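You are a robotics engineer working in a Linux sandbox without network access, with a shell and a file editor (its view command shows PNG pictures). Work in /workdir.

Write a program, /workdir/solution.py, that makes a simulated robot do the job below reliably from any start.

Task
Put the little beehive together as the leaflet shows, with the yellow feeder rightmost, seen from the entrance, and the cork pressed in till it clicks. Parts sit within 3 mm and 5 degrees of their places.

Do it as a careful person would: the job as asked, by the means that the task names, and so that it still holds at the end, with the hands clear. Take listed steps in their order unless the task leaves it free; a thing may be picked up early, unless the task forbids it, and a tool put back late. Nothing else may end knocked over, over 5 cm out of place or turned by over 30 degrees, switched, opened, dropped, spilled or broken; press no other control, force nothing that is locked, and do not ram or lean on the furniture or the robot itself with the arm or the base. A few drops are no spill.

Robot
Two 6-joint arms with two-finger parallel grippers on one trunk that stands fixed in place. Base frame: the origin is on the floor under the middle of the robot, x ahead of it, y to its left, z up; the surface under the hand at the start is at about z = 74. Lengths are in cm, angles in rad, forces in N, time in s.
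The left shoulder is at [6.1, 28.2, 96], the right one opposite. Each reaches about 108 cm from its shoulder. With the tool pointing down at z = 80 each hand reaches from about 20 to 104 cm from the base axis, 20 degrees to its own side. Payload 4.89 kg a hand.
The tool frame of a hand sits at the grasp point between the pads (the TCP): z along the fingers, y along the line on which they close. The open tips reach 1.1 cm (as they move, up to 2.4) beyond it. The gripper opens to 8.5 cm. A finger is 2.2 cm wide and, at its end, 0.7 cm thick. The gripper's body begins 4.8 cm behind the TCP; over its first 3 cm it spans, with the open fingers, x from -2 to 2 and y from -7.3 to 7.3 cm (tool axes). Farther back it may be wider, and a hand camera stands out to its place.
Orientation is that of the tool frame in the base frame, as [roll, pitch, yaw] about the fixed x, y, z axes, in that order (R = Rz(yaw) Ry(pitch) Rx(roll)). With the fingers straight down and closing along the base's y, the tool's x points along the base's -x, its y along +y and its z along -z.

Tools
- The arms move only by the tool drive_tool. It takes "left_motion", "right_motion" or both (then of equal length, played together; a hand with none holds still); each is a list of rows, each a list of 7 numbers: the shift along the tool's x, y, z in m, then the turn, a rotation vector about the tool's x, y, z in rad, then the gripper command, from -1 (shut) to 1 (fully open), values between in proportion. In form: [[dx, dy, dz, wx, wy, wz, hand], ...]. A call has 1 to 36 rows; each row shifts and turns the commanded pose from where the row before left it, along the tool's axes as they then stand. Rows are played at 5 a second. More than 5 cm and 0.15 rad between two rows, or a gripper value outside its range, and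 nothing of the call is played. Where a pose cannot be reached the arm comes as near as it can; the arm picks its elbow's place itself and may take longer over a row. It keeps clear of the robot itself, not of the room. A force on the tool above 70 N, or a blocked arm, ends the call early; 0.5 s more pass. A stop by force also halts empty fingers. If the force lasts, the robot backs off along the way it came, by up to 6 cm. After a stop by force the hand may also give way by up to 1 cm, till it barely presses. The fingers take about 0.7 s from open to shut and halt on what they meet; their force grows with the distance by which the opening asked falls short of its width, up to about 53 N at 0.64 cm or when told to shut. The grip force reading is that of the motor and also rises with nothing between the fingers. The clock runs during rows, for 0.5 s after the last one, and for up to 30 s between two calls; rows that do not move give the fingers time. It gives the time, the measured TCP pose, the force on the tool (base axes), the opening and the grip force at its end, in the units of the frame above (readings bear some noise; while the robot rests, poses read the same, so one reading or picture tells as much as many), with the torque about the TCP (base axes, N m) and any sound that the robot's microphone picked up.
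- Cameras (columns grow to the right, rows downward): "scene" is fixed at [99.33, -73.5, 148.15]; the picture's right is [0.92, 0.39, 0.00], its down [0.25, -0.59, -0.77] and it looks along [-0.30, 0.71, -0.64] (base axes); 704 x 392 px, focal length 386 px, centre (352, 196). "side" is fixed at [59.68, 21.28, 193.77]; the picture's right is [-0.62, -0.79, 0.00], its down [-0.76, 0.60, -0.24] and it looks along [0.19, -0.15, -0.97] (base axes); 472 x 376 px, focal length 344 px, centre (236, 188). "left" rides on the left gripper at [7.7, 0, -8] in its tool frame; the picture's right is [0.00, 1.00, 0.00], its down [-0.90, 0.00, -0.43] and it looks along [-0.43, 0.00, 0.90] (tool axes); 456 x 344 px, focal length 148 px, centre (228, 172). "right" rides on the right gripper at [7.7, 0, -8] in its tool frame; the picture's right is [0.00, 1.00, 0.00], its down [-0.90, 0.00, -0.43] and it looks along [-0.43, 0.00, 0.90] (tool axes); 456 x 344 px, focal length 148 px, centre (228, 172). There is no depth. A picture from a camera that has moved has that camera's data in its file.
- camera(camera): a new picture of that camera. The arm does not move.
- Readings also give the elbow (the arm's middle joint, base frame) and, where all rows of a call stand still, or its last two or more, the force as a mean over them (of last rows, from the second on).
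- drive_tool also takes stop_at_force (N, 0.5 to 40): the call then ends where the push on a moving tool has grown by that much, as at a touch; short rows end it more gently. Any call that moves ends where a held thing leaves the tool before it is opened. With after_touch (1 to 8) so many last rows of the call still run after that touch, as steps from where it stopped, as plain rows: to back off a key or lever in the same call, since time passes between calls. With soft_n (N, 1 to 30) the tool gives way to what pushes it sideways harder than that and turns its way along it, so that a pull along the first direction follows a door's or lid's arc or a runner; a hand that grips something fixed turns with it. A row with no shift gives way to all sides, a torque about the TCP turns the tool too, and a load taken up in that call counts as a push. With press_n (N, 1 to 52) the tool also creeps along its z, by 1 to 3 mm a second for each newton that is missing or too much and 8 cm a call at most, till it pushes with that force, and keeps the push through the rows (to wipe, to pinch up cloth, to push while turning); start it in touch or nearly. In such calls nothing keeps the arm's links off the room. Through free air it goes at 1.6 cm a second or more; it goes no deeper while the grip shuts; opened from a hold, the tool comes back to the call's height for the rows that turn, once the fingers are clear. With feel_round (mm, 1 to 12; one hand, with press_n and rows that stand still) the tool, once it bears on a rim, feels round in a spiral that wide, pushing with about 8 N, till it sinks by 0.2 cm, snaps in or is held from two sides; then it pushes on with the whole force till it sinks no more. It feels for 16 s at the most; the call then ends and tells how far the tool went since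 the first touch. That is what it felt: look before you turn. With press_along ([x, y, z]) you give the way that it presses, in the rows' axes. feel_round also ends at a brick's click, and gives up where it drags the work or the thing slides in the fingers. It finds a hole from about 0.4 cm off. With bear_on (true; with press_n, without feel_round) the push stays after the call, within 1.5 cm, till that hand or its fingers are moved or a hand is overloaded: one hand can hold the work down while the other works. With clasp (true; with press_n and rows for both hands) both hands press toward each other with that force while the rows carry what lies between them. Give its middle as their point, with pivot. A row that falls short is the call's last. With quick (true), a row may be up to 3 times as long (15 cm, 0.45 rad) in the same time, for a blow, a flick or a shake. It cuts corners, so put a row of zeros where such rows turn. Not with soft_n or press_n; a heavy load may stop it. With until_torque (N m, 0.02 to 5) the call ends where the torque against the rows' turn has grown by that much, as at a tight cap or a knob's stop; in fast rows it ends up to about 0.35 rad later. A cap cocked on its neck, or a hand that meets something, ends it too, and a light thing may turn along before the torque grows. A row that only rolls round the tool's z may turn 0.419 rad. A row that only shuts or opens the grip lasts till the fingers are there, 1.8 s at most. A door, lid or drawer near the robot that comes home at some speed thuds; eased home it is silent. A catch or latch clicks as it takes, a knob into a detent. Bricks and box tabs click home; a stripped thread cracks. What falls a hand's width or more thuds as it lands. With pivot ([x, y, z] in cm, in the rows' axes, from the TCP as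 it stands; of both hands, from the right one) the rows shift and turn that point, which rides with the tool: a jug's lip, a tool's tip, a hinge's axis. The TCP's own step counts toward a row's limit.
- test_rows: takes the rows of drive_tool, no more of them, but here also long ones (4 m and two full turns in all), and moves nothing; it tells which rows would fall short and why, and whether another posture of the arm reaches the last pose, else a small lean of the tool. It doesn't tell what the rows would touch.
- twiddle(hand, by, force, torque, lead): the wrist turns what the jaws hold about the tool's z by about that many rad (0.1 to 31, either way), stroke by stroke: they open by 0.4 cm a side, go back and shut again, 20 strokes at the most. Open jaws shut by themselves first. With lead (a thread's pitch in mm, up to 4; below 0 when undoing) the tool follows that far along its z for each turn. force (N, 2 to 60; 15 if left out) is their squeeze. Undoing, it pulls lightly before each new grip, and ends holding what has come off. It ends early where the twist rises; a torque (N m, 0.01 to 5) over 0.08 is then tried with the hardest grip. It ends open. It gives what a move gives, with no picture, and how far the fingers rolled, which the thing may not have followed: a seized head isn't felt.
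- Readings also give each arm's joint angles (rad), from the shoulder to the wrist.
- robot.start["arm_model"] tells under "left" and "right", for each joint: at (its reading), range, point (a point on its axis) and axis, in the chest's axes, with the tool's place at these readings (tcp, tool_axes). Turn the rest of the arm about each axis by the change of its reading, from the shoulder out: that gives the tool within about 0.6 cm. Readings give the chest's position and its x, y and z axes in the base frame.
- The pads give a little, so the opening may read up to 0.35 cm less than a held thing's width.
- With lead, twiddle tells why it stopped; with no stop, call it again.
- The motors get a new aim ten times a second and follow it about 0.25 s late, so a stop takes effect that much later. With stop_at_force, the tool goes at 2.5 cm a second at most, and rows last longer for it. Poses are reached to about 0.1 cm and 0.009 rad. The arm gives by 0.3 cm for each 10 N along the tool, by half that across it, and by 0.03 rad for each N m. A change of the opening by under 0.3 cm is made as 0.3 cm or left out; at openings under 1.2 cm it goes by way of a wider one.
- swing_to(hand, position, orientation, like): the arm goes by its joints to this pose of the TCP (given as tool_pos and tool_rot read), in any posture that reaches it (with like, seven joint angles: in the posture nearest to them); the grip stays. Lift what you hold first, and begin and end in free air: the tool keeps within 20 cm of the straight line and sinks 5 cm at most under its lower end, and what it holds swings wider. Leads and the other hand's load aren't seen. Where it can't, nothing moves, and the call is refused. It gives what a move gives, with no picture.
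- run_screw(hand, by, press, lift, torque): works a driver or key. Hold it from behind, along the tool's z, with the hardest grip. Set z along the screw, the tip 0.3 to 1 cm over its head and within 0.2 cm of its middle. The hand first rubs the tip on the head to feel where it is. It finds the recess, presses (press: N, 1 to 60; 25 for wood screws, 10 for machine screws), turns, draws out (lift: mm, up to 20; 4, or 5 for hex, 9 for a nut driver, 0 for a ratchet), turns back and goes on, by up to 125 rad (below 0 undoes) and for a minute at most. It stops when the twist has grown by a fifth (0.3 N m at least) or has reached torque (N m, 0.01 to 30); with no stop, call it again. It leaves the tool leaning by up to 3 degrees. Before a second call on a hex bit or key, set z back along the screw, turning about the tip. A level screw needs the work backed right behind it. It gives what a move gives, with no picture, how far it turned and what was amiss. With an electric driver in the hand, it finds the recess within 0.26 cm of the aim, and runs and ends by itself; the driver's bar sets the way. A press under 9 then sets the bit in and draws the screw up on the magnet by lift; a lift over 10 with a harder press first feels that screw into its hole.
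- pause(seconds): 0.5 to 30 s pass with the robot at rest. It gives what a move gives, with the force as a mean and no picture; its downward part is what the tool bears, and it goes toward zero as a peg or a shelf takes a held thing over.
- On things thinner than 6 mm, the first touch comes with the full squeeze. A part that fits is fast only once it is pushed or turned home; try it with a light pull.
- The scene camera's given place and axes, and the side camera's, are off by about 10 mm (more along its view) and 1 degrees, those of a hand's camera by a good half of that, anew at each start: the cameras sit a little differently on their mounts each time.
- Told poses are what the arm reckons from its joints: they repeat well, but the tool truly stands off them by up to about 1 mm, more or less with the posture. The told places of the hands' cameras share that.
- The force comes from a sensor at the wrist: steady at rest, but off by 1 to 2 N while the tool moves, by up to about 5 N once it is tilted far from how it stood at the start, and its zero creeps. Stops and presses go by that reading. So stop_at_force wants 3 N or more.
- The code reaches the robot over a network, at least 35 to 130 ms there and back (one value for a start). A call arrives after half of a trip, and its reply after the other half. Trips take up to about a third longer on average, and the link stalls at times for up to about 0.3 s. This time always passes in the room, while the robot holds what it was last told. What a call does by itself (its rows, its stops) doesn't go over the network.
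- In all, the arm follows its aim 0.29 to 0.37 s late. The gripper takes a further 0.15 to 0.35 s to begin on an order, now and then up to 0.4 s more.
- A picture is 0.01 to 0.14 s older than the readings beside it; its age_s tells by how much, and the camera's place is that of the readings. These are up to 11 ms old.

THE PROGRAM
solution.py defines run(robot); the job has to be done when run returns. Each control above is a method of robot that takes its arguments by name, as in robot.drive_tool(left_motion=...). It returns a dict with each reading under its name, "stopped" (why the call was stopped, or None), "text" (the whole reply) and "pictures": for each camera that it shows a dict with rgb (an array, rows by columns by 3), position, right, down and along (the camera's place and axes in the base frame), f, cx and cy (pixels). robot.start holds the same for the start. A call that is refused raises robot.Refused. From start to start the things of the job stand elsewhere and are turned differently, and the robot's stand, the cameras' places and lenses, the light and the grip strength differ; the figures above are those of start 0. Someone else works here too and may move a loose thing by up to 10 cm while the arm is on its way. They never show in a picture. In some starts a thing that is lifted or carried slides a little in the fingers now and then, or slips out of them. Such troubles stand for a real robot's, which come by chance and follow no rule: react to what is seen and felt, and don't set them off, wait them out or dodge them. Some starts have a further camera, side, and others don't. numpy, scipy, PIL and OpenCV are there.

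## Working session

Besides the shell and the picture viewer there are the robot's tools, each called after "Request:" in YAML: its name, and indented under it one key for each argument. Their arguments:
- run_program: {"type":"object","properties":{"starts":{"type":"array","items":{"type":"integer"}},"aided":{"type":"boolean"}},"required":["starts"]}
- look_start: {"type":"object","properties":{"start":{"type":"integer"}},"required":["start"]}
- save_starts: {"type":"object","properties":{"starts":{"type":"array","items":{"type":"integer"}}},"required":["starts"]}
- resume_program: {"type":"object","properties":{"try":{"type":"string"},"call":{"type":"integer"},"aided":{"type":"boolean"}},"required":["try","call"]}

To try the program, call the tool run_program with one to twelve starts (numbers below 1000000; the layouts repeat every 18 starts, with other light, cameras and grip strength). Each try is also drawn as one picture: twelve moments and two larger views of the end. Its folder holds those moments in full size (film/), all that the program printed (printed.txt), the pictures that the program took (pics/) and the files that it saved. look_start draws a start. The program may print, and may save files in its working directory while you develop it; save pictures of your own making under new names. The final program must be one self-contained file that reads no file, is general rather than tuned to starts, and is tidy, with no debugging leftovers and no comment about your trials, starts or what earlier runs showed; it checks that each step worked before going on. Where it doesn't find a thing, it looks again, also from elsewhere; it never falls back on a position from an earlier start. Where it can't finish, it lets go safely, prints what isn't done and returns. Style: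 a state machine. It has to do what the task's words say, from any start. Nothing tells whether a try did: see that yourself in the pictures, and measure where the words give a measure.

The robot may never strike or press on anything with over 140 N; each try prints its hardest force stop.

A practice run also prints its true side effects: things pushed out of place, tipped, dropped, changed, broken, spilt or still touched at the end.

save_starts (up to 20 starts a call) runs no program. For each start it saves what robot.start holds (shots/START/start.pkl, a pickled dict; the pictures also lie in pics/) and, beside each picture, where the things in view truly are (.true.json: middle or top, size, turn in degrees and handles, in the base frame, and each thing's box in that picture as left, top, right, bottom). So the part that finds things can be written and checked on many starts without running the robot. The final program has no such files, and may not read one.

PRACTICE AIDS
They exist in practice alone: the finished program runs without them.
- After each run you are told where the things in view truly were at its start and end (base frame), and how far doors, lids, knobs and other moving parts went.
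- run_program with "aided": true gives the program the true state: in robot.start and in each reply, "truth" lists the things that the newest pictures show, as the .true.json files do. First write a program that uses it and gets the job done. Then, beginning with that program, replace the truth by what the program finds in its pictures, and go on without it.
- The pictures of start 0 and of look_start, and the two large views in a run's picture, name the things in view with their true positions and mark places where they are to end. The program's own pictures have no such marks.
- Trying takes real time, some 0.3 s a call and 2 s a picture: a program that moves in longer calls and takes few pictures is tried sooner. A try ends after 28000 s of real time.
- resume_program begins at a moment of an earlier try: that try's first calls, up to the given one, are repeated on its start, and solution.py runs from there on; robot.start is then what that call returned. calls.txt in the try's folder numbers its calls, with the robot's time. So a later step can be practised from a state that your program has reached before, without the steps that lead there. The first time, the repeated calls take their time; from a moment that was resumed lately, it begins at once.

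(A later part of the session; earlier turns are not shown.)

```bash
cd /workdir && cat src/j_machine.py
```

```text
# -------------------------------------------------------------------------------- state machine

TOUR = ((72, 8, 0.0), (88, 8, 0.2), (88, 56, 0.2), (72, 56, 0.0))    # x, y and lean of the left hand's viewpoints
GOOD_MATCH, LEAST_MATCH = 0.55, 0.35
MOST_ATTEMPTS = 24      # at one step
MOST_STATIONS = 14      # places that one search looks at
SEAT_FORCE, DRAG_FORCE, CORK_FORCE = 5.0, 5.0, 52.0
HEADROOMS = (11, 5, 0)  # over all known things, on which a missing part may lie
NUDGES = 0.14 * np.array([(0, 0), (1, 0), (-1, 0), (0, 1), (0, -1), (2, 0), (-2, 0), (1, 1), (-1, -1), (1, -1),
                          (-1, 1), (0, 2), (0, -2), (3, 0), (-3, 0)])     # along and across a part that won't go in


class State(enum.Enum):
    SURVEY = enum.auto()        # look over the table and find the parts
    SEARCH = enum.auto()        # look again, from elsewhere, for what is missing
    CHOOSE = enum.auto()        # choose the next part, hand, grasp and goal
    APPROACH = enum.auto()      # go over the part and see where it stands now
    DRAG = enum.auto()          # pull a part that can't be taken into the open
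    GRASP = enum.auto()
    CARRY = enum.auto()
    SEAT = enum.auto()          # lower the part into its place in the hive
    SET_DOWN = enum.auto()      # lower it onto the table
    PRESS = enum.auto()         # push the cork home
    CHECK = enum.auto()         # see whether the part sits where it should
    RECOVER = enum.auto()       # take stock after trouble
    FINISH = enum.auto()
    DONE = enum.auto()


def levelled(thing):
    """The thing's pose, set upright on its support if it is nearly so, and the leeway for fitting it from there."""
    height = thing.pose[2, 3] - TABLE_HEIGHT
    level = min(thing.kind.levels, key=lambda each: abs(each - height))
    if abs(level - height) > 0.7 or tilt_of(thing.pose) > 0.08:
        return thing.pose, (0.2, 0.2, 0.1, 0.04, 0.04, 0.04)
    return upright(*thing.pose[:2, 3], TABLE_HEIGHT + level, yaw_of(thing.pose)), (0.3, 0.3, 0.08, 0.005, 0.005, 0.04)


def needed_score(kind):
    """How good a sighting has to be; large things are hard to mistake."""
    return (SURE_SCORE + FAIR_SCORE) / 2 if kind in TIERS else SURE_SCORE if kind.pinches else FAIR_SCORE


def misfit(thing, goal):
    """How far the thing's middle is off its goal sideways, and by how much it stands proud where it is highest."""
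    off = thing.points - carried(goal, thing.kind.model.points)
    return np.linalg.norm(off[:, :2].mean(axis=0)), off[:, 2].max()


class Builder:
    """Builds the hive.  Each state is a method that returns the next state."""

    def __init__(self, robot):
        self.hands = [Hand(robot, name) for name in HANDS]
        self.scene = Scene()
        self.planner = Planner([hand.arm for hand in self.hands], self.scene)
        self.site = None        # where the hive is to stand
        self.plan = None
        self.first_view = None  # of the part that is about to be taken
        self.retreating = False     # whether the plan only serves to free the hand after trouble
        self.attempts = 0       # since the hive last grew
        self.problem = None

    def run(self):
        state = State.SURVEY
        while state is not State.DONE:
            try:
                state = getattr(self, state.name.lower())()
            except Trouble as trouble:
                self.problem, self.attempts = str(trouble), self.attempts + 1
                if trouble.lost:
                    self.scene.forget(trouble.lost)
                state = State.RECOVER

    @property
    def hand(self):
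        return self.hands[self.plan.side]

    @property
    def goal(self):
        return self.plan.goal if self.plan.place is None else self.scene.floor.pose @ self.plan.place

    @property
    def skyline(self):
        return Skyline(self.scene.without(*(hand.held for hand in self.hands)))

    @property
    def failures(self):
        """How often the part at hand has given trouble."""
        return sum(thing is self.plan.thing for thing, _ in self.planner.failed)

    def sought(self):
        return [kind for kind, count in INVENTORY.items() if len(self.scene.all(kind)) < count]

    def missing(self):
        return [kind for kind in self.sought() if kind.pinches]

    def go_warily(self, hand, goal_for):
        """Takes the hand to the pose that goal_for(skyline) gives, as high over the known things as it can."""
        for headroom in HEADROOMS:
            skyline = Skyline(self.scene.things, headroom)
            with contextlib.suppress(Trouble):
                return hand.travel(goal_for(skyline), skyline)

    def take_turn(self, hand):
        """Sends the other hand out of this one's way."""
        for other in self.hands:
            if other is not hand and apart(other.pose, other.rest)[0] > 2:
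                if self.missing():
                    self.go_warily(other, lambda _: other.rest)
                other.travel(other.rest, self.skyline)

    # ---- seeing

    def relocate(self, members, views, guess, tight):
        """Fits things that move as one, each with its place in the first one's frame; False if they aren't seen.

        Where they aren't near the guess, somebody may have moved them: they are then sought round about.
        A hive that is hidden from these views is taken to stand where it stood.
        """
        lead = members[0][0]
        group = [(thing.kind.model, place) for thing, place in members
                 if place[2, 3] + thing.kind.model.high[2] > lead.kind.model.high[2] - 9]
        others = self.scene.solids(*(thing for thing, _ in members), *(hand.held for hand in self.hands))
        wide = (0.8, 0.8, *tight[2:5], 0.1)
        found = track(views, group, guess, others, tight, (wide, 0.1))
        if lead.place is not None and found.extent < LEAST_EXTENT:
            return True
        if found.match < GOOD_MATCH:
            x, y, z = guess[:3, 3]
            kind = lead.kind if lead.place is None else dataclasses.replace(lead.kind, levels=(z - TABLE_HEIGHT,))
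            twins = [twin.solid for twin in self.scene.all(lead.kind) if twin is not lead]
            for _, pose in self.scene.sightings(views, kind, (x - 14, x + 14, y - 14, y + 14), 1, others)[:2]:
                pose = min(alike_poses(kind, pose), key=lambda each: apart(each, guess)[1])
                other = fit(views, group, pose, others, wide, (5, 2))
                if other.match > max(found.match + 0.1, GOOD_MATCH) and not crowds(kind, other.pose, twins):
                    found = other
        paint = paint_match(views, lead.kind.model, found.pose, others) + 0.2 * (len(members) > 1)
        if found.match < LEAST_MATCH or found.match + paint < 0.7:
            return False
        for thing, place in members:
            thing.pose = found.pose @ place
        return True

    def locate(self, thing, views):
        """Updates a loose thing's pose from close views; False if they don't show it."""
        if thing.kind.loaded:
            return self.relocate([(thing, np.eye(4))] + self.scene.racked(thing), views, *levelled(thing))
        for rack in self.scene.all(RACK_OF.get(thing.kind)):
            if thing in dict(self.scene.racked(rack)) and self.locate(rack, views):
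                return self.relocate([(thing, np.eye(4))], views, thing.pose, (0.05, 0.05, 0.05, 0.005, 0.01, 0.01))
        return self.relocate([(thing, np.eye(4))], views, *levelled(thing))

    def locate_hive(self, views, give=0.1):
        """Updates the hive's pose, which may be off by about give, from close views; False if they don't show it."""
        floor = self.scene.floor
        hive = sorted(self.scene.hive, key=lambda thing: (thing.kind not in TIERS, -thing.place[2, 3]))
        height = np.clip(floor.pose[2, 3], TABLE_HEIGHT - 0.15, TABLE_HEIGHT + 0.15)
        guess = upright(*floor.pose[:2, 3], height, yaw_of(floor.pose)) @ hive[0].place
        members = [(thing, inverse(hive[0].place) @ thing.place) for thing in hive]
        seen = self.relocate(members, views, guess, (give, give, give / 3, 0.001, 0.001, give / 10))
        if apart(guess, hive[0].pose)[0] > 2 and len(hive) == 1:
            self.site = floor.place = None
            raise Trouble("the floor has been moved")
        return seen

    def look_holding(self):
        """Takes a picture, and sees in it whether the part is still in the fingers and has slid down."""
        hand, thing, view = self.hand, self.hand.held, self.hand.look()
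        give = (0.1, 0.1, 0.1, 0.01, 0.01, 0.01) if thing.kind in TIERS else (0.02, 0.02, 0.03, 0.002, 0.002, 0.003)
        group, others = [(thing.kind.model, np.eye(4))], self.scene.solids(thing)
        firm = fit([view], group, thing.pose, others, give, (3, 2))
        slid = fit([view], group, raised(thing.pose, -0.5), others, (*give[:2], 0.6, *give[3:]), (12, 5, 2))
        sunk = thing.pose[2, 3] - slid.pose[2, 3]
        if sunk > 0.27 and slid.match > max(firm.match + 0.08, LEAST_MATCH):
            thing.pose = raised(thing.pose, -sunk)
            hand.hold = inverse(hand.pose) @ thing.pose
        elif max(firm.match, slid.match) < LEAST_MATCH:
            raise Trouble(f"the {thing.kind.name} isn't seen in the fingers")
        view.carrying = [thing.solid]
        return view

    def line_up(self, give=0.1):
        return self.locate_hive([self.look_holding()], give)

    def go_beside(self, pose, things):
        """Brings the hand to a place beside this pose from which it has a good view of the things' top."""
        points = np.vstack([thing.points for thing in things])
        points = points[points[:, 2] > points[:, 2].max() - 3]
        solids = [thing.solid for thing in {*self.scene.hive, *things}]
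        self.hand.travel(self.hand.vantage(pose, points, self.skyline, solids), self.skyline)

    def look_round(self, point):
        """Views of this point from three sides; what stands near it is located anew."""
        hand, views = self.hands[int(point[1] < 0)], []
        self.take_turn(hand)
        for heading in (1.4, 0, -1.4):
            self.go_warily(hand, functools.partial(hand.viewpoint, point, heading))
            hand.set_opening(FULL_OPENING)
            views.append(hand.look())
        near = [thing for thing in self.scene.things if np.linalg.norm((thing.middle - point)[:2]) < 16]
        if any(thing.place is not None for thing in near):
            self.locate_hive(views, give=0.3)
        for thing in near:
            if thing.place is None:
                self.locate(thing, views)
        return views

    # ---- states

    def survey(self):
        views = []
        for hand, offset in zip(self.hands, (0, -64)):
            hand.set_opening(FULL_OPENING)
            pictures = [hand.picture()]
            self.take_turn(hand)
            for x, y, lean in TOUR if offset == 0 else TOUR[::-1]:
                hand.follow([tool_down(x, y + offset, TABLE_HEIGHT + 26.5, 0, lean)], step=4.5)
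                pictures.append(hand.picture())
            hand.mount_error = mount_error(pictures)[0]
            hand.gain = light_gain([hand.view_of(picture, FULL_OPENING) for picture in pictures])
            views += [hand.view_of(picture, FULL_OPENING) for picture in pictures]
        for kind in INVENTORY:
            self.scene.discover(views, kind, needed_score(kind))
        if not self.scene.things:
            raise Trouble("nothing is seen on the table")
        self.scene.outline_surface()
        return State.SEARCH if self.missing() else State.CHOOSE

    def search(self):
        stations = [np.array([x, y, TABLE_HEIGHT]) for x in (74, 96) for y in (-48, -16, 16, 48)]
        if self.scene.lost:
            last = self.scene.lost.middle
            stations.sort(key=lambda station: np.linalg.norm(station - last))
            stations.insert(0, np.r_[last[:2], min(last[2], self.skyline.grown[2][Skyline.cells(last)])])
        visited, views = [], []
        while stations and self.missing():
            visited.append(stations.pop(0))
            views += self.look_round(visited[-1])
            for kind in self.sought():
                hint = self.scene.discover(views, kind, needed_score(kind) if stations else FAIR_SCORE, visited)
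                if hint is not None and len(visited) + len(stations) < MOST_STATIONS:
                    stations.insert(0, hint)
        if self.missing():
            self.problem = "not found: " + ", ".join(kind.name for kind in self.missing())
            return State.FINISH
        return State.CHOOSE

    def choose(self):
        if len(self.scene.hive) > len(STEPS) or self.attempts > MOST_ATTEMPTS:
            return State.FINISH
        if self.site is None:
            self.scene.outline_surface()
            self.site = self.planner.site()
        floor = self.scene.floor
        if floor.place is None and same_place(FLOOR, floor.pose, self.site, 1.5):
            floor.place = np.eye(4)
        plan = self.planner.next_move(self.site) or self.planner.last_resort()
        if plan is None:
            self.problem = "no grasp and no way were found for the next part"
            return State.FINISH
        self.plan, self.retreating, self.attempts = plan, False, self.attempts + 1
        return State.APPROACH

    def approach(self):
        hand, thing, planned = self.hand, self.plan.thing, self.plan.thing.pose
        self.take_turn(hand)
        hand.travel(self.plan.way_in[0], self.skyline)
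        hand.set_opening(self.plan.opening)
        self.first_view = hand.look()
        if not self.locate(thing, [self.first_view]):
            self.scene.forget(thing)
            return State.SEARCH
        if not same_place(thing.kind, planned, thing.pose, 1.0):
            return State.CHOOSE
        return State.DRAG if self.plan.dragging else State.GRASP

    def drag(self):
        hand, thing, (entry, aim) = self.hand, self.plan.thing, self.plan.way_in
        move = shift(*(self.goal - thing.pose)[:2, 3])
        hand.follow([raised(entry, hand.pose[2, 3] - entry[2, 3])])
        if hand.feel(raised(aim, -0.8), force=4):
            with contextlib.suppress(Trouble):
                hand.follow([move @ hand.pose], FEELING_STEP, **hand.pushing(DRAG_FORCE))
        thing.pose = self.goal
        hand.rise(self.skyline)
        self.scene.forget(thing)
        return State.SEARCH

    def grasp(self):
        hand, plan, thing = self.hand, self.plan, self.plan.thing
        entry, aim = plan.way_in
        hand.follow([raised(entry, hand.pose[2, 3] - entry[2, 3])])
        touched = hand.follow([entry, aim], FEELING_STEP, stop_at_force=4) and hand.pose[2, 3] > aim[2, 3] + 0.3
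        view = hand.look()
        if touched or not self.locate(thing, [view]) or apart(aim, thing.pose @ plan.taking)[0] > 0.7:
            raise Trouble(f"the {thing.kind.name} wasn't between the fingers")
        if apart(aim, thing.pose @ plan.taking)[0] < 0.45:
            self.locate(thing, [self.first_view, view])
        if apart(hand.pose, thing.pose @ plan.taking)[0] > 0.2:
            hand.feel(thing.pose @ plan.taking, force=4)
        off = inverse(hand.pose) @ thing.pose @ plan.taking
        hand.set_opening(0)
        if abs(hand.width - plan.pinch.width + 0.1) > 0.35:
            raise Trouble(f"the fingers didn't shut on the {thing.kind.name}")
        hand.take(thing, shift(off[0, 3], 0, off[2, 3]) @ turn(y=rotation_vector(off)[1]) @ inverse(plan.grasp))
        if thing.kind is CORK and plan.place is not None and misfit(thing, self.goal)[0] < 0.5:
            return State.PRESS
        hand.rise(self.skyline)
        self.look_holding()
        return State.CARRY

    def carry(self):
        hand = self.hand
        if self.plan.place is not None:
            self.go_beside(self.goal @ inverse(hand.hold), self.scene.hive)
            if not self.line_up(give=0.3):
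                raise Trouble("the hive isn't seen where it stood")
        hand.travel(self.goal @ inverse(hand.hold), self.skyline)
        return State.SET_DOWN if self.plan.place is None else State.PRESS if hand.held.kind is CORK else State.SEAT

    def lower(self, height, nudge=(0, 0)):
        """Brings the held part over its goal, and down to this height over it or to a touch."""
        hand = self.hand
        aim = self.goal @ shift(*nudge) @ inverse(hand.hold)
        hand.feel(raised(aim, hand.pose[2, 3] - aim[2, 3]), SEAT_FORCE)
        slow = max(height, 1.0)
        if (hand.pose[2, 3] < aim[2, 3] + slow + 0.3 or not hand.feel(raised(aim, slow), SEAT_FORCE)) and height < slow:
            hand.feel(raised(aim, height), SEAT_FORCE, step=0.2)

    def release(self):
        self.hand.let_go(self.plan.release)
        self.hand.feel(raised(self.hand.pose, 3), force=8)

    def lay_down(self):
        """Lowers what the hand holds onto whatever is under it, and lets it go."""
        self.hand.feel(raised(self.hand.pose, TABLE_HEIGHT - 0.5 - self.hand.held.points[:, 2].min()), SEAT_FORCE)
        self.release()

    def seat(self):
        hand, thing = self.hand, self.plan.thing
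        self.line_up()
        if thing.kind in RACK_OF:
            self.lower(2.8)
            self.line_up()
        around = list(NUDGES[:, ::-1] if thing.kind in RACK_OF else NUDGES)
        nudges, lowest, allowed = around.copy(), np.inf, 0.7 if thing.kind in RACK_OF else 0.33
        while nudges:
            nudge = nudges.pop(0)
            self.lower(-0.5, nudge)
            self.line_up()
            proud = thing.pose[2, 3] - self.goal[2, 3]
            if proud < allowed:
                self.release()
                return State.CHECK
            if proud < lowest - 0.5:
                nudges, lowest = [nudge + each for each in around[1:]], proud
            allowed += 0.015
            hand.feel(raised(hand.pose, 0.9), force=14)
            self.line_up()
        raise Trouble(f"the {thing.kind.name} doesn't go into its place")

    def set_down(self):
        hand, thing = self.hand, self.plan.thing
        self.look_holding()
        self.lower(-0.5)
        if misfit(thing, self.goal)[1] > 1.2:
            raise Trouble(f"something is in the way of the {thing.kind.name}")
        self.release()
        if not self.locate(thing, [hand.look()]):
            self.scene.forget(thing)
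        return State.SEARCH if self.missing() else State.CHOOSE

    def press(self):
        hand = self.hand
        self.line_up()
        self.lower(-0.5)
        hand.push_down(CORK_FORCE, soft_n=SOFT_FORCE)
        if not hand.clicked and self.failures > 0:
            hand.push_down(CORK_FORCE, feel_round=4)
        self.release()
        hand.set_opening(0)
        hand.feel(self.goal @ self.plan.grasp, force=4, step=0.3)
        hand.push_down(CORK_FORCE, soft_n=SOFT_FORCE)
        self.release()
        return State.CHECK

    def sits(self, views):
        """Fits the part that was just put into the hive to the views; True if it is in its place."""
        thing = self.plan.thing
        found = track(views, [(thing.kind.model, np.eye(4))], self.goal, self.scene.solids(thing),
                      (0.08, 0.08, 0.04, 0.004, 0.004, 0.01), ((0.6, 0.6, 1.0, 0.08, 0.08, 0.06), 0.18))
        thing.pose = found.pose
        aside, proud = misfit(thing, self.goal)
        if found.match < LEAST_MATCH:
            raise Trouble(f"the {thing.kind.name} isn't seen in its place", thing)
        return aside < 0.5 and proud < 0.4

    def check(self):
        hand, thing = self.hand, self.plan.thing
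        thing.pose = self.goal
        if not (thing.kind is CORK and hand.clicked):
            views = [hand.look()]
            self.go_beside(raised(hand.pose, 2), [thing])
            views.append(hand.look())
            if not (self.sits(views) or self.locate_hive(views) and self.sits(views)):
                raise Trouble(f"the {thing.kind.name} doesn't sit in its place")
            if thing.kind is CORK and self.failures < 3:
                raise Trouble("the cork hasn't clicked")
        thing.pose, thing.place, self.attempts = self.goal, self.plan.place, 0
        return State.CHOOSE

    def recover(self):
        if self.plan is None or self.attempts > MOST_ATTEMPTS:
            return State.FINISH
        hand, thing = self.hand, self.plan.thing
        self.planner.failed.append((thing, self.plan.number))
        if hand.held and not self.retreating:
            self.retreating = True
            hand.rise(self.skyline)
            if plan := self.planner.put_down(self.plan, self.scene.floor.pose if self.site is None else self.site):
                self.plan = plan
                return State.CARRY
        if hand.held:
            self.lay_down()
            self.scene.forget(thing)
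        hand.let_go(hand.opening or min(self.plan.opening, self.plan.release))
        hand.rise(self.skyline)
        return State.SEARCH if self.missing() else State.CHOOSE

    def finish(self):
        left = [kind.name for kind, _ in STEPS[max(len(self.scene.hive) - 1, 0):]]
        print(f"Not done ({self.problem}): {', '.join(left)}" if left else "The hive is built.")
        for hand in self.hands:
            with contextlib.suppress(Trouble):
                if hand.held:
                    self.lay_down()
                hand.rise(self.skyline)
                hand.travel(hand.rest, self.skyline)
        return State.DONE


def run(robot):
    Builder(robot).run()
```

```bash
cd /workdir && cat src/i_hand.py src/g_arm.py
```

```text
# ---------------------------------------------------------------------------------------- hands

ROWS_A_CALL = 36
ROW_TURN = 0.13
FEELING_STEP = 0.45     # of a row that may end in a touch
SOFT_FORCE = 2.0        # from which a pushing hand gives way sideways


class Trouble(Exception):
    """Something went otherwise than planned."""

    def __init__(self, message, lost=None):
        super().__init__(message)
        self.lost = lost        # a thing that is no longer where it was thought to be


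def evenly(path, step):
    """Poses along a path that lie no more than a step and a row's turn apart."""
    spans = [max(distance / step, angle / ROW_TURN) + 1e-6 for distance, angle in map(apart, path, path[1:])]
    ends = np.r_[0, np.cumsum(spans)]
    places = np.interp(np.linspace(0, ends[-1], int(ends[-1]) + 2)[1:], ends, np.arange(len(path)))
    before = np.minimum(places.astype(int), len(path) - 2)
    return [blend(path[index], path[index + 1], place - index) for place, index in zip(places, before)]


class Hand:
    """Drives one arm with its gripper, and takes its camera's pictures."""

    def __init__(self, robot, name):
        self.robot, self.name, self.reading = robot, name, robot.start
        self.arm = Arm(robot.start, name)
        self.rest = tool_down(*self.arm.base[:2] * [1, 1.1] + [50, 0], TABLE_HEIGHT + 34)
        self.mount_error, self.gain = np.eye(4), 1.0
        self.opening = FULL_OPENING     # as last asked
        self.held = None                # the thing in the fingers
        self.hold = None                # its pose in the tool frame
        self.trail = []                 # the last route, by which it can back out
        self.clicked = False            # whether a click was heard since it last took something

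    def read(self, quantity):
        return np.array(self.reading[f"{self.name}_{quantity}"], float)

    @property
    def pose(self):
        return pose_of(self.read("tool_pos"), Rotation.from_euler("xyz", self.read("tool_rot")).as_matrix().T)

    @property
    def width(self):
        return float(np.clip(self.read("width"), 0, FULL_OPENING))

    @property
    def body(self):
        return body_points(max(self.width, self.opening), self.held and (self.held.kind.model, self.hold))

    def play(self, steps, **options):
        """One call of drive_tool, with a row for each of these changes of pose; True if a touch ended it."""
        command = 2 * self.opening / FULL_OPENING - 1
        rows = [[*map(float, step[:3, 3] / 100), *map(float, rotation_vector(step)), command] for step in steps]
        try:
            self.reading = self.robot.drive_tool(**{f"{self.name}_motion": rows}, **options)
        except self.robot.Refused as refusal:
            raise Trouble(str(refusal)) from refusal
        stopped = self.reading["stopped"]
        self.clicked |= any(sound in self.reading["text"].partition("heard:")[2] for sound in ("click", "snap"))
        if self.held:
            self.held.pose = self.pose @ self.hold
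            if self.width < 0.6 or "left the tool" in (stopped or ""):
                lost, self.held = self.held, None
                raise Trouble(f"the {lost.kind.name} left the fingers", lost)
        if stopped and "as much as was asked" not in stopped:
            raise Trouble(stopped)
        return bool(stopped)

    def follow(self, poses, step=3.5, **options):
        """Moves along the poses and comes to rest; True if a touch ended the move."""
        while poses:
            path = evenly([self.pose] + poses, step)
            path, poses = [self.pose] + path[:ROWS_A_CALL - 1], path[ROWS_A_CALL - 1:]
            steps = [inverse(a) @ b for a, b in zip(path, path[1:])]
            if self.play(steps + [np.eye(4)] * (not poses), **options):
                return True
            distance, angle = apart(self.pose, path[-1])
            if distance > 1 or angle > 0.08:
                raise Trouble(f"the {self.name} arm fell short of its pose")
        return False

    def feel(self, pose, force=5.0, step=FEELING_STEP):
        """Goes straight toward the pose until it touches something; True if it did."""
        return self.follow([pose], step, stop_at_force=force)

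    def rise(self, skyline):
        """Goes straight up until the hand and what it holds are over all that stands round them."""
        lacking = skyline.lacking(self.arm, self.body, self.pose[None], room=1)[0]
        if lacking > 0.2 and self.feel(raised(self.pose, lacking), force=14):
            raise Trouble(f"the {self.name} hand is caught")

    def way(self, start, goal, skyline):
        return route(self.arm, skyline, self.body, start, goal) or route(self.arm, skyline, self.body, start, goal, room=1)

    def travel(self, goal, skyline):
        """Goes over all that stands in the way, to the goal or as near above it as is free."""
        back = []
        while not (way := self.way(([self.pose] + back)[-1], goal, skyline)):
            if self.held or len(back) == len(self.trail):
                raise Trouble(f"there is no way for the {self.name} arm")
            back.append(self.trail[-1 - len(back)])
        self.follow(back, step=2)
        if way[0][2, 3] > self.pose[2, 3] + 0.3:
            self.follow(way[:1], step=2)
        self.trail = way
        self.follow(way[1:])

    def pushing(self, force):
        """The options of a move that pushes straight down with this force."""
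        return {"press_n": force, "press_along": [*map(float, -UP @ self.pose[:3, :3])]}

    def push_down(self, force, **options):
        """Pushes straight down with this force, and eases off again."""
        with contextlib.suppress(Trouble):
            self.play([np.eye(4)] * 15, **self.pushing(force), **options)
        self.play([np.eye(4)] * 10, **self.pushing(6.0), soft_n=SOFT_FORCE)

    def set_opening(self, opening):
        if opening != self.opening:
            self.opening = opening
            self.play([np.eye(4)] * 2)

    def take(self, thing, hold):
        self.held, self.hold, self.clicked = thing, hold, False

    def let_go(self, opening):
        self.held = None
        self.set_opening(opening)

    def picture(self):
        return self.robot.camera(camera=self.name)["pictures"][self.name]

    def view_of(self, picture, opening):
        clear = clear_of_gripper(picture, CAMERA_MOUNT @ self.mount_error, opening)
        return View(picture, camera_pose(picture) @ self.mount_error, clear, self.gain)

    def look(self):
        return self.view_of(self.picture(), self.width)

    def vantage(self, near, points, skyline, solids):
        """A pose beside this one, and turned as it is, from which the camera sees most of the points."""
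        offsets = [(reach * np.cos(angle), reach * np.sin(angle), 0) for reach in (6, 12, 18)
                   for angle in np.arange(12) * np.pi / 6]
        poses = np.array([shift(*offset) @ near for offset in offsets])
        poses[:, 2, 3] += skyline.lacking(self.arm, self.body, poses)
        points = points[np.random.default_rng(0).permutation(len(points))[:150]]
        blank = self.view_of(self.robot.start["pictures"][self.name], self.width)
        scores = []
        for pose, strain in zip(poses, self.arm.strain(poses)):
            blank.pose = pose @ CAMERA_MOUNT
            sight = points[blank.sees(blank.project(points))] - blank.eye
            distances = np.linalg.norm(sight, axis=1)
            held = [(self.held.kind.model, pose @ self.hold)] if self.held else []
            seen = cast(held + solids, blank.eye, unit(sight))[0] > distances - 0.1
            scores.append((1 / np.maximum(distances[seen], 14)).sum() / (1 + strain / 4) + 1e-3 * np.isfinite(strain))
        return poses[np.argmax(scores)]

    def viewpoint(self, point, heading, skyline):
        """A pose from which the camera looks down at the point from nearby, and about along this heading."""
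        ways = np.array(list(itertools.product(range(-1, 40, 4), (1, 0.6, 0.3), (0.1, 0.35, 0.6))))
        poses = np.array([upright(*point, share * heading) @ tool_down(-back, 0, 13, 0, lean) for back, share, lean in ways])
        poses[:, 2, 3] += skyline.lacking(self.arm, self.body, poses)
        costs = self.arm.strain(poses) + np.linalg.norm(poses[:, :3, 3] - point, axis=1) / 4 + ways @ [0, -3, 1]
        return poses[np.argmin(costs)]


# ------------------------------------------------------------------------------- arms and routes

LEAST_SLACK = 0.4       # of the arm's full stretch that stays unused
MOST_ROLL = 2.93        # of the last joint
LINK_RADIUS = 5.5


class Arm:
    """Works out how one arm stands for poses of its tool."""

    def __init__(self, start, hand):
        told = start["arm_model"][hand]
        chest = pose_of(start["chest position"], start["chest axes"])
        tool = chest @ pose_of(told["tcp"], told["tool_axes"])
        axes = np.array(told["axis"]) @ chest[:3, :3].T
        self.base, shoulder, _, elbow, forearm_end, knuckle, flange = carried(chest, np.array(told["point"]))
        wrist = knuckle + axes[5] * ((flange - knuckle) @ axes[5])
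        across = axes[1] * np.sign(np.cross(wrist - self.base, axes[1])[2])
        self.wrist = carried(inverse(tool), wrist)
        self.offset, self.forearm_offset = across @ (wrist - self.base), across @ (forearm_end - self.base)
        self.upper_arm = np.linalg.norm(np.cross(across, elbow - shoulder))
        self.forearm = np.linalg.norm(np.cross(across, forearm_end - elbow))
        link = unit(np.cross(across, tool[:3, 2]))
        self.link = link @ (knuckle - wrist)
        self.roll_sign = np.sign(axes[6] @ tool[:3, 2])
        self.roll_zero = told["at"][6] + self.roll_sign * np.arctan2(link @ tool[:3, 1], link @ tool[:3, 0])

    def postures(self, poses):
        """For an array of poses: the unused stretch, the last joint's angle and points along the links."""
        wrist = poses[..., :3, :3] @ self.wrist + poses[..., :3, 3]
        x, y, _ = np.moveaxis(wrist - self.base, -1, 0)
        heading = np.arctan2(y, x) - np.arcsin(np.clip(self.offset / np.hypot(x, y), -1, 1))
        ahead = np.stack([np.cos(heading), np.sin(heading), 0 * heading], axis=-1)
        across = np.cross(UP, ahead)
        link = unit(np.cross(across, poses[..., :3, 2]))
        roll = wrapped(self.roll_zero - self.roll_sign * np.arctan2((link * poses[..., :3, 1]).sum(axis=-1),
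                                                                    (link * poses[..., :3, 0]).sum(axis=-1)))
        knuckle = wrist + self.link * link
        out, rise = ((knuckle - self.base) * ahead).sum(axis=-1), knuckle[..., 2] - self.base[2]
        span = np.hypot(out, rise)
        lift = np.arctan2(rise, out) + np.arccos(np.clip(
            (self.upper_arm ** 2 + span ** 2 - self.forearm ** 2) / (2 * self.upper_arm * span), -1, 1))[...]
        elbow = self.base + self.forearm_offset * across + self.upper_arm * (
            np.cos(lift)[..., None] * ahead + np.sin(lift)[..., None] * UP)
        end = knuckle + (self.forearm_offset - self.offset) * across
        links = [wrist + 5 * poses[..., :3, 2], wrist, knuckle, (knuckle + end) / 2]
        links += [end + share * (elbow - end) for share in (0, 0.2, 0.4)]
        return self.upper_arm + self.forearm - span, roll, np.stack(links, axis=-2)

    def strain(self, poses, solids=()):
        """How awkward the poses are for the arm; infinite where it can't take them among the solids."""
        slack, roll, links = self.postures(poses)
        for model, pose in solids:
            if pose[2, 3] + model.high[2] + LINK_RADIUS > links[..., 2].min():
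                outside = np.abs(carried(inverse(pose), links) - model.middle) - (model.high - model.middle)
                slack = slack * (np.linalg.norm(np.maximum(outside, 0), axis=-1).min(axis=-1) > LINK_RADIUS)
        inward = -(poses[..., :2, 2] * unit(poses[..., :2, 3] - self.base[:2])).sum(axis=-1)
        flatness = np.maximum(poses[..., 2, 2] + 0.64, 0)
        cost = (np.maximum(4 - slack, 0) / 2 + np.maximum(1.2 - slack, 0) * 2 + np.maximum(np.abs(roll) - 2.6, 0) * 2
                + np.maximum(inward, 0) * 3 + flatness * (2 + 12 * (1 + inward)))
        from_above = (poses[..., 2, 2] < -0.2) & (np.abs(poses[..., 2, 1]) < 0.75) & (inward < 0.55)
        return np.where((slack > LEAST_SLACK) & (np.abs(roll) < MOST_ROLL) & from_above, cost, np.inf)


class Skyline:
    """How high things stand over each square centimetre, for moving above them."""
    CORNER, SIZE = np.array([0, -120]), (160, 240)

    def __init__(self, things, headroom=0.0):
        self.tops = np.full(self.SIZE, TABLE_HEIGHT, np.float32)
        for thing in things:
            self.tops = np.maximum(self.tops, self.covered(thing.points) * np.float32(thing.points[:, 2].max()))
        self.tops += headroom
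        self.front = min(thing.points[:, 0].min() for thing in things) if things else 0
        self.grown = {room: cv2.dilate(self.tops, cv2.getStructuringElement(cv2.MORPH_ELLIPSE, (2 * room + 1,) * 2))
                      for room in (1, 2, 4, 5)}

    @classmethod
    def cells(cls, points):
        cells = np.clip(np.rint(points[..., :2] - cls.CORNER).astype(np.int32), 0, np.int32(cls.SIZE) - 1)
        return cells[..., 0], cells[..., 1]

    @classmethod
    def covered(cls, points):
        """The cells under the points' convex hull."""
        outline = cv2.convexHull(np.stack(cls.cells(points)[::-1], axis=1))
        return cv2.fillConvexPoly(np.zeros(cls.SIZE, np.uint8), outline, 1)

    def lacking(self, arm, body, poses, room=2):
        """How much each pose must rise for the body's points (in the tool frame) and the arm to pass with this room."""
        points = np.einsum("nij,pj->npi", poses[:, :3, :3], body) + poses[:, None, :3, 3]
        lack = []
        for grown, places, margin in ((room, points, 2.0), (room + 3, arm.postures(poses)[2], LINK_RADIUS + 1)):
            lack.append((self.grown[grown][self.cells(places)] + margin - places[..., 2]).max(axis=1))
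        return np.maximum(np.maximum(*lack), 0)


def arch(heights):
    """The lowest line without a dip that nowhere lies under these heights."""
    count = len(heights)
    line = np.array(heights)
    for a, b in itertools.combinations(range(count), 2):
        line[a:b + 1] = np.maximum(line[a:b + 1], np.linspace(heights[a], heights[b], b - a + 1))
    return line


def route(arm, skyline, body, start, goal, room=2):
    """Poses from above the start to above the goal, over all that stands between; None if there is no way."""
    shares = np.linspace(0, 1, 21)
    swing = yaw_of(goal @ inverse(start))
    for pull, swing in itertools.product((0, 12, 24), (swing, swing - np.copysign(2 * np.pi, swing))):
        unswung = turn(z=-swing) @ goal
        poses = np.array([turn(z=share * swing) @ blend(start, unswung, share)
                          for share in (np.clip((shares - 0.15) / 0.7, 0, 1) if pull else shares)])
        poses[:, :3, 3] = start[:3, 3] + np.outer(shares, goal[:3, 3] - start[:3, 3])
        pulled = pull * np.minimum(4 * np.minimum(shares, 1 - shares), 1)
        poses[:, :2, 3] -= pulled[:, None] * unit(poses[:, :2, 3] - arm.base[:2])
        poses[:, 0, 3] = np.maximum(poses[:, 0, 3], min(skyline.front + 6, start[0, 3], goal[0, 3]))
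        lack = skyline.lacking(arm, body, poses, room)
        lack[1:-1] = np.max([lack[:-2], lack[1:-1], lack[2:]], axis=0) if apart(start, goal)[0] > 25 else lack[1:-1]
        poses[:, 2, 3] = arch(poses[:, 2, 3] + lack)
        slack, roll, _ = arm.postures(poses)
        if slack[int(lack[0] < 0.3):].min() > room * LEAST_SLACK / 4 and np.abs(np.unwrap(roll)).max() < MOST_ROLL + 0.08:
            return list(poses)
    return None


def body_points(opening, held=None):
    """Points all over the gripper and over the (model, place) that it holds, in the tool frame."""
    points = gripper(round(opening, 1)).points[::5]
    return points if held is None else np.vstack([points, carried(held[1], held[0].points[::2])])
```

```bash
cd /workdir && cat src/h_plan.py
```

```text
# ------------------------------------------------------------------------------------- planning

CANTS = np.radians([0, -11, 11, -22, 22])
STAGING_COST = 2.5      # of setting a part down on the way, in the measure of the arms' strain
HANDY = np.array([76.0, 0.0, TABLE_HEIGHT])     # where both arms work with ease
MOVING_COST = 10.0      # of building elsewhere than where the floor stands
EASY_BUILD = 30.0       # the cost of a whole hive up to which no better site is sought


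@functools.cache
def grasps(kind):
    """All ways to take a part of this kind: the pinches, the tool's poses in the part's frame, and drawbacks."""
    ways = [(pinch, side, lean) for pinch in kind.pinches for side in (-np.pi / 2, np.pi / 2) for lean in pinch.leans]
    poses = [pinch.tips @ tool_down(0, 0, 1.1 * abs(np.sin(lean)), side, lean) @ shift(z=-tip_length(pinch.width))
             for pinch, side, lean in ways]
    return ([pinch for pinch, _, _ in ways], np.array(poses),
            np.array([pinch.drawback + (lean / 0.45) ** 2 for pinch, _, lean in ways]))


@dataclasses.dataclass
class Plan:
    """How one hand takes a thing to its goal."""
    thing: Thing
    side: int               # which hand
    number: int             # of the grasp
    taking: np.ndarray      # the tool's pose in the thing's frame as the fingers shut
    goal: np.ndarray
    opening: float          # when going down to take it
    release: float          # when letting go
    cost: float
    place: np.ndarray = None    # of the goal in the floor's frame, where it lies in the hive
    dragging: bool = False      # whether the shut finger tips drag it there instead

    @property
    def pinch(self):
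        return grasps(self.thing.kind)[0][self.number]

    @property
    def grasp(self):
        return grasps(self.thing.kind)[1][self.number]

    @property
    def way_in(self):
        """The last two poses on the way to taking the thing: from above, as far as the way it lies allows."""
        aim, across = self.thing.pose @ self.taking, (self.thing.pose @ self.pinch.tips)[:3, 0]
        return [shift(*3 * (UP if self.dragging else unit(UP - across * across[2]))) @ aim, aim]


def raised(poses, height):
    return shift(z=height) @ poses


def alike_poses(kind, pose):
    return [pose @ turn(z=angle) for angle in np.arange(kind.symmetry) * 2 * np.pi / kind.symmetry]


def entry_height(kind):
    """From how far above its place in the hive the part is lowered."""
    return kind.model.high[2] + LUG_DEPTH + 1.2 if kind in RACK_OF else {BLOCK: 3.5, CORK: 3.5}.get(kind, 2.2)


def finger_room(pinch, tool, own, solids):
    """The widest of the pinch's openings that has room at this pose, and what its tightness costs."""
    best = None, np.inf
    for rank, opening in enumerate(pinch.openings):
        hand = gripper(opening), tool
        gap = min(clearance(hand, solid) for solid in solids if solid is not TABLE)
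        if min(gap, clearance(hand, own), clearance(hand, TABLE)) > 0.05:
            best = min(best, (opening, 0.2 * rank + 2.5 * max(0.7 - gap, 0)), key=lambda each: each[1])
            if gap > 0.7:
                break
    return best


def cheapest(plans):
    return min(filter(None, plans), key=lambda plan: plan.cost, default=None)


class Planner:
    """Chooses hands, grasps and places."""

    def __init__(self, arms, scene):
        self.arms, self.scene = arms, scene
        self.failed = []        # (thing, number of the grasp) of attempts that went wrong
        self.in_hand = None     # the plan of a thing that is still held

    def reach_costs(self, kind, poses, lift, solids=()):
        """For each hand, each of the part's poses and each grasp: the arm's strain there and when lifted."""
        tools = np.array(poses)[:, None] @ grasps(kind)[1]
        return np.array([np.maximum(arm.strain(tools, solids), arm.strain(raised(tools, lift))) for arm in self.arms])

    def takings(self, thing, solids=()):
        """For each hand and grasp: the cost, and the tool's pose in the thing's frame.

        A narrow part that stands on the table may be taken with the fingers canted; it tips as they shut.
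        """
        pinches, places, drawbacks = grasps(thing.kind)
        narrow = min(thing.kind.model.high[:2]) < 1 and thing.pose[2, 3] < TABLE_HEIGHT + 0.5 and not thing.tipped
        cants = CANTS if narrow else CANTS[:1]
        middles = np.array([pinch.tips for pinch in pinches]) @ shift(z=0.7)
        ways = np.array([middles @ turn(y=cant) @ np.linalg.inv(middles) @ places for cant in cants])
        costs = np.array([np.maximum(arm.strain(thing.pose @ ways, solids), arm.strain(raised(thing.pose @ ways, 2)))
                          for arm in self.arms]) + 5 * np.abs(cants)[:, None] + drawbacks
        for number in (number for failed, number in self.failed if failed is thing):
            near = np.linalg.norm(middles[:, :3, 3] - middles[number, :3, 3], axis=1) < 1
            costs += 0.8 * near * (middles[:, :3, 0] @ middles[number, :3, 0]) ** 2
            costs[..., number] += 0.6
        if self.in_hand:
            costs[:] = np.inf
            costs[self.in_hand.side, 0, self.in_hand.number] = 0
        return costs.min(axis=1, keepdims=True), ways[costs.argmin(axis=1), np.arange(len(places))]

    def placing_costs(self, kind, goal):
        return self.reach_costs(kind, alike_poses(kind, goal), entry_height(kind)).min(axis=1, keepdims=True)

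    def access(self, thing, solids):
        """The least that it costs to take the thing among these solids."""
        costs, ways = self.takings(thing, solids)
        best = np.inf
        for side, _, number in zip(*np.unravel_index(np.argsort(costs, axis=None)[:80], costs.shape)):
            if costs[side, 0, number] < best:
                room = finger_room(grasps(thing.kind)[0][number], thing.pose @ ways[side, number], thing.solid, solids)
                best = min(best, costs[side, 0, number] + room[1])
        return best

    def transfer(self, thing, goals, lift, goal_costs=0.0):
        """The least awkward way to bring the thing to one of the goals, lowering it by lift; None if there is none."""
        kind, solids, skyline = thing.kind, self.scene.solids(thing), Skyline(self.scene.without(thing))
        pinches, places, _ = grasps(kind)
        costs, ways = self.takings(thing, solids)
        costs = costs + self.reach_costs(kind, goals, lift, solids) + np.reshape(goal_costs, (-1, 1))
        for arm, cost in zip(self.arms, costs):
            cost += 0.1 * np.abs(arm.postures(np.array(goals)[:, None] @ places)[1] - arm.postures(thing.pose @ places)[1])
        room = functools.cache(lambda side, n: finger_room(pinches[n], thing.pose @ ways[side, n], thing.solid, solids))
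        best, tried = None, np.zeros(len(pinches))
        for side, choice, number in zip(*np.unravel_index(np.argsort(costs, axis=None), costs.shape)):
            cost, goal, bound = costs[side, choice, number], goals[choice], best.cost - 0.2 if best else np.inf
            if cost >= bound or tried.sum() > 150:
                break
            opening, tightness = room(side, number)
            if cost + tightness >= bound or tried[number] > (60 if self.in_hand else 5):
                continue
            tried[number] += 1
            start, end = thing.pose @ ways[side, number], goal @ places[number]
            release, end_tightness = finger_room(pinches[number], end, (kind.model, goal), solids)
            cost += tightness + 0.3 * end_tightness
            body = body_points(opening, (kind.model, inverse(places[number])))
            if cost < bound and route(self.arms[side], skyline, body, start, end):
                best = Plan(thing, side, number, ways[side, number], goal, opening, release, cost)
        return best

    def free_spots(self, thing, margin, rest=np.eye(4), added=(), ignored=()):
        """Poses on the table at which the thing would rest clear of the others by the margin."""
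        free = Skyline([*self.scene.without(thing, *ignored), *added]).tops <= TABLE_HEIGHT
        room = cv2.distanceTransform(np.uint8(free), cv2.DIST_L2, 5) * self.scene.surface
        middles = np.argwhere(room[::2, ::2] > margin) * 2 + Skyline.CORNER
        outline, spots = carried(rest, thing.kind.model.points)[:, :2], []
        footprint = np.array(list(itertools.product(*np.linspace(outline.min(axis=0), outline.max(axis=0), 9).T)))
        for yaw in np.arange(24) * np.pi / 12:
            fits = room[Skyline.cells(middles[:, None] + footprint @ turn(z=yaw)[:2, :2].T)].min(axis=1) > margin
            spots.append(np.tile(upright(0, 0, TABLE_HEIGHT, yaw) @ rest, (fits.sum(), 1, 1)))
            spots[-1][:, :2, 3] += middles[fits]
        return np.vstack(spots)

    def staging(self, thing, site):
        """A plan that sets the thing down where it can be taken anew, beside the finished hive.

        A fallen part that can't be set on its feet at once is laid on a side from which it can.
        """
        kind, hive = thing.kind, [(FLOOR.model, site)] + [(each.model, site @ place) for each, place in STEPS]
        _, places, drawbacks = grasps(kind)
        into_hive = drawbacks + self.placing_costs(kind, site @ dict(STEPS)[kind])
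        onto_feet = np.where(places[:, 2, 2] < -0.6, drawbacks, np.inf)
        sides = [side for side in rests(kind)[1:5] if thing.tipped and tilt_of(side @ inverse(thing.pose)) > 0.8]
        for lying, onward in ((rests(kind)[:1], into_hive), (sides, onto_feet)):
            for margin in (4.5, 2.5, 1.5) if lying else ():
                spots = np.vstack([self.free_spots(thing, margin, rest, [Thing(FLOOR, site)]) for rest in lying])
                spots = np.random.default_rng(0).permutation(spots)[:150 * (1 + 2 * thing.tipped)]
                if len(spots):
                    costs = (onward + self.reach_costs(kind, spots, 4, hive)).min(axis=(0, 2))
                    if plan := self.transfer(thing, spots, 3, costs + STAGING_COST):
                        return plan
        return None

    def dragging(self, thing):
        """A plan that drags a part which can't be taken into the open; None if there is none."""
        solids, model = self.scene.solids(thing), thing.kind.model
        top = thing.middle + (20 - cast([thing.solid], thing.middle + 20 * UP, -UP[None])[0][0]) * UP.clip(1e-9)
        if top[2] < TABLE_HEIGHT or crowds(thing.kind, thing.pose, [self.scene.floor.solid]):
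            return None
        moves = []
        for length, angle in itertools.product((5, 10), np.arange(16) * np.pi / 8):
            move = length * np.array([np.cos(angle), np.sin(angle), 0])
            gaps = np.array([min(clearance((model, shift(*share * move) @ thing.pose), solid, 6) for solid in solids[:-1])
                             for share in (0.2, 0.4, 0.6, 0.8, 1)])
            if self.scene.surface[Skyline.cells(top + move)]:
                moves.append((10 * np.maximum(-gaps, 0).sum() - gaps[-1] + 0.2 * np.linalg.norm(top + move - HANDY), move))
        tools = np.array([tool_down(*top, yaw, lean) @ shift(z=-tip_length(0))
                          for lean in (0, 0.4, 0.8) for yaw in np.arange(12) * np.pi / 6])
        for cost, move in sorted(moves, key=lambda each: each[0]):
            ends = np.array([tools, raised(tools, 3), shift(*move) @ tools])
            strains = np.array([arm.strain(ends, solids).max(axis=0) for arm in self.arms]) + np.arange(len(tools)) / 20
            for side, number in zip(*np.unravel_index(np.argsort(strains, axis=None), strains.shape)):
                if np.isfinite(strains[side, number]) and all(clearance((gripper(0), tool), solid) > 0.2
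                                                              for tool in ends[:, number] for solid in solids):
                    return Plan(thing, side, 0, inverse(thing.pose) @ tools[number], shift(*move) @ thing.pose,
                                0, 0, cost, dragging=True)
        return None

    def floor_move(self, site):
        """The next move that brings the floor to the site: small parts that are in the way go first."""
        for thing in self.scene.all(BLOCK, CORK):
            if clearance((FLOOR.model, site), thing.solid) < 1:
                return self.staging(thing, site)
        return self.transfer(self.scene.floor, [site], 3)

    def tidying(self, next_kind):
        """A plan for a part that has fallen over, or has fallen onto the hive before its turn."""
        floor = self.scene.floor
        for thing in self.scene.without(*self.scene.hive):
            astray = thing.kind is not next_kind and crowds(thing.kind, thing.pose, [floor.solid])
            if thing.kind.pinches and (thing.tipped or astray) and (plan := self.staging(thing, floor.pose)):
                return plan
        return None

    def rescue(self, step):
        """A plan that fetches a part from behind the hive before this step's tier bars the way to it."""
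        site, kinds = self.scene.floor.pose, [kind for kind, _ in STEPS]
        built = [(kind.model, site @ place) for kind, place in STEPS]
        for thing in self.scene.without(*self.scene.hive):
            if thing.kind in kinds[step + 1:] and apart(thing.pose, site)[0] < 35:
                turn_of = len(kinds) - 1 - kinds[::-1].index(thing.kind)
                now = self.access(thing, self.scene.solids(thing))
                soon = self.access(thing, self.scene.solids(thing) + [built[step]])
                later = self.access(thing, self.scene.solids(thing, *self.scene.all(*kinds[:turn_of])) + built[:turn_of])
                if soon > now + 1 and later > now + STAGING_COST and (plan := self.staging(thing, site)):
                    return plan
        return None

    def put_down(self, plan, site):
        """A plan that frees the hand of what it holds by this plan; None if there is none."""
        planner = Planner(self.arms, self.scene)
        planner.in_hand = plan
        if plan.thing.kind is FLOOR:
            return planner.transfer(plan.thing, [*self.free_spots(plan.thing, 1.5)[::10], site], 3)
        return planner.staging(plan.thing, site)

    def next_move(self, site):
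        """The next plan on the way to a hive at this site; None if there is none."""
        floor = self.scene.floor
        if floor.place is None:
            return self.floor_move(site)
        step = len(self.scene.hive) - 1
        kind, place = STEPS[step]
        if plan := self.tidying(kind) or kind in (DEEP_BOX, SHALLOW_BOX) and self.rescue(step):
            return plan
        things = [thing for thing in self.scene.loose(kind) if not thing.tipped]
        on_hive = [thing for thing in things if crowds(kind, thing.pose, [floor.solid])]
        goals = alike_poses(kind, floor.pose @ place)
        plan = cheapest(self.transfer(thing, goals, entry_height(kind)) for thing in on_hive or things)
        if plan:
            plan.place = inverse(floor.pose) @ plan.goal
        if not plan or plan.cost > STAGING_COST + 1.5 and not on_hive:
            plan = cheapest([plan] + [self.staging(thing, floor.pose) for thing in on_hive or things])
        return plan

    def last_resort(self):
        """A plan that shifts a part for which there is no other: the next one, or one in the way of the floor."""
        kinds = [STEPS[len(self.scene.hive) - 1][0]] if self.scene.hive else [BLOCK, CORK]
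        return cheapest(self.dragging(thing) for kind in kinds for thing in self.scene.loose(kind))

    def rehearse(self, site):
        """What it would cost to build the whole hive at this site; steps that can't be done count dearly."""
        scene, total = self.scene.copy(), 0.0
        planner = Planner(self.arms, scene)
        for _ in range(len(STEPS) + 8):
            if scene.floor.place is None and same_place(FLOOR, scene.floor.pose, site, 1.5):
                scene.floor.place = np.eye(4)
            plan = planner.next_move(site) if len(scene.hive) <= len(STEPS) else None
            if plan is None:
                break
            plan.thing.pose, plan.thing.place, total = plan.goal, plan.place, total + plan.cost + plan.cost ** 2 / 5
        return total + 100 * (len(STEPS) + 1 - len(scene.hive))

    def site_strain(self, site):
        """About how awkward it is for the arms to put the parts together at this site."""
        return sum((self.placing_costs(kind, site @ place) + grasps(kind)[2]).min(axis=(1, 2)).clip(0, 4).mean()
                   * INVENTORY[kind] for kind, place in dict(STEPS).items())

    def site(self):
        """Where to build: where the floor stands, unless the arms work much more easily elsewhere."""
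        floor, small = self.scene.floor, self.scene.all(BLOCK, CORK)
        options = [(self.rehearse(floor.pose), floor.pose)]
        if options[0][0] > EASY_BUILD:
            spots = self.free_spots(floor, 1.9, ignored=small)
            spots = sorted(spots, key=lambda spot: np.hypot(*spot[:2, 3] * [1, 2]) + 10 * abs(spot[0, 0]))[:300:2]
            in_the_way = [sum(clearance((FLOOR.model, spot), thing.solid) < 1 for thing in small) for spot in spots]
            costs = [self.site_strain(spot) + STAGING_COST * count for spot, count in zip(spots, in_the_way)]
            for index in np.argsort(costs):
                if len(options) < 6 and not any(same_place(FLOOR, spots[index], site, 3) for _, site in options):
                    options.append((self.rehearse(spots[index]) + MOVING_COST, spots[index]))
        return min(options, key=lambda each: each[0])[1]
```

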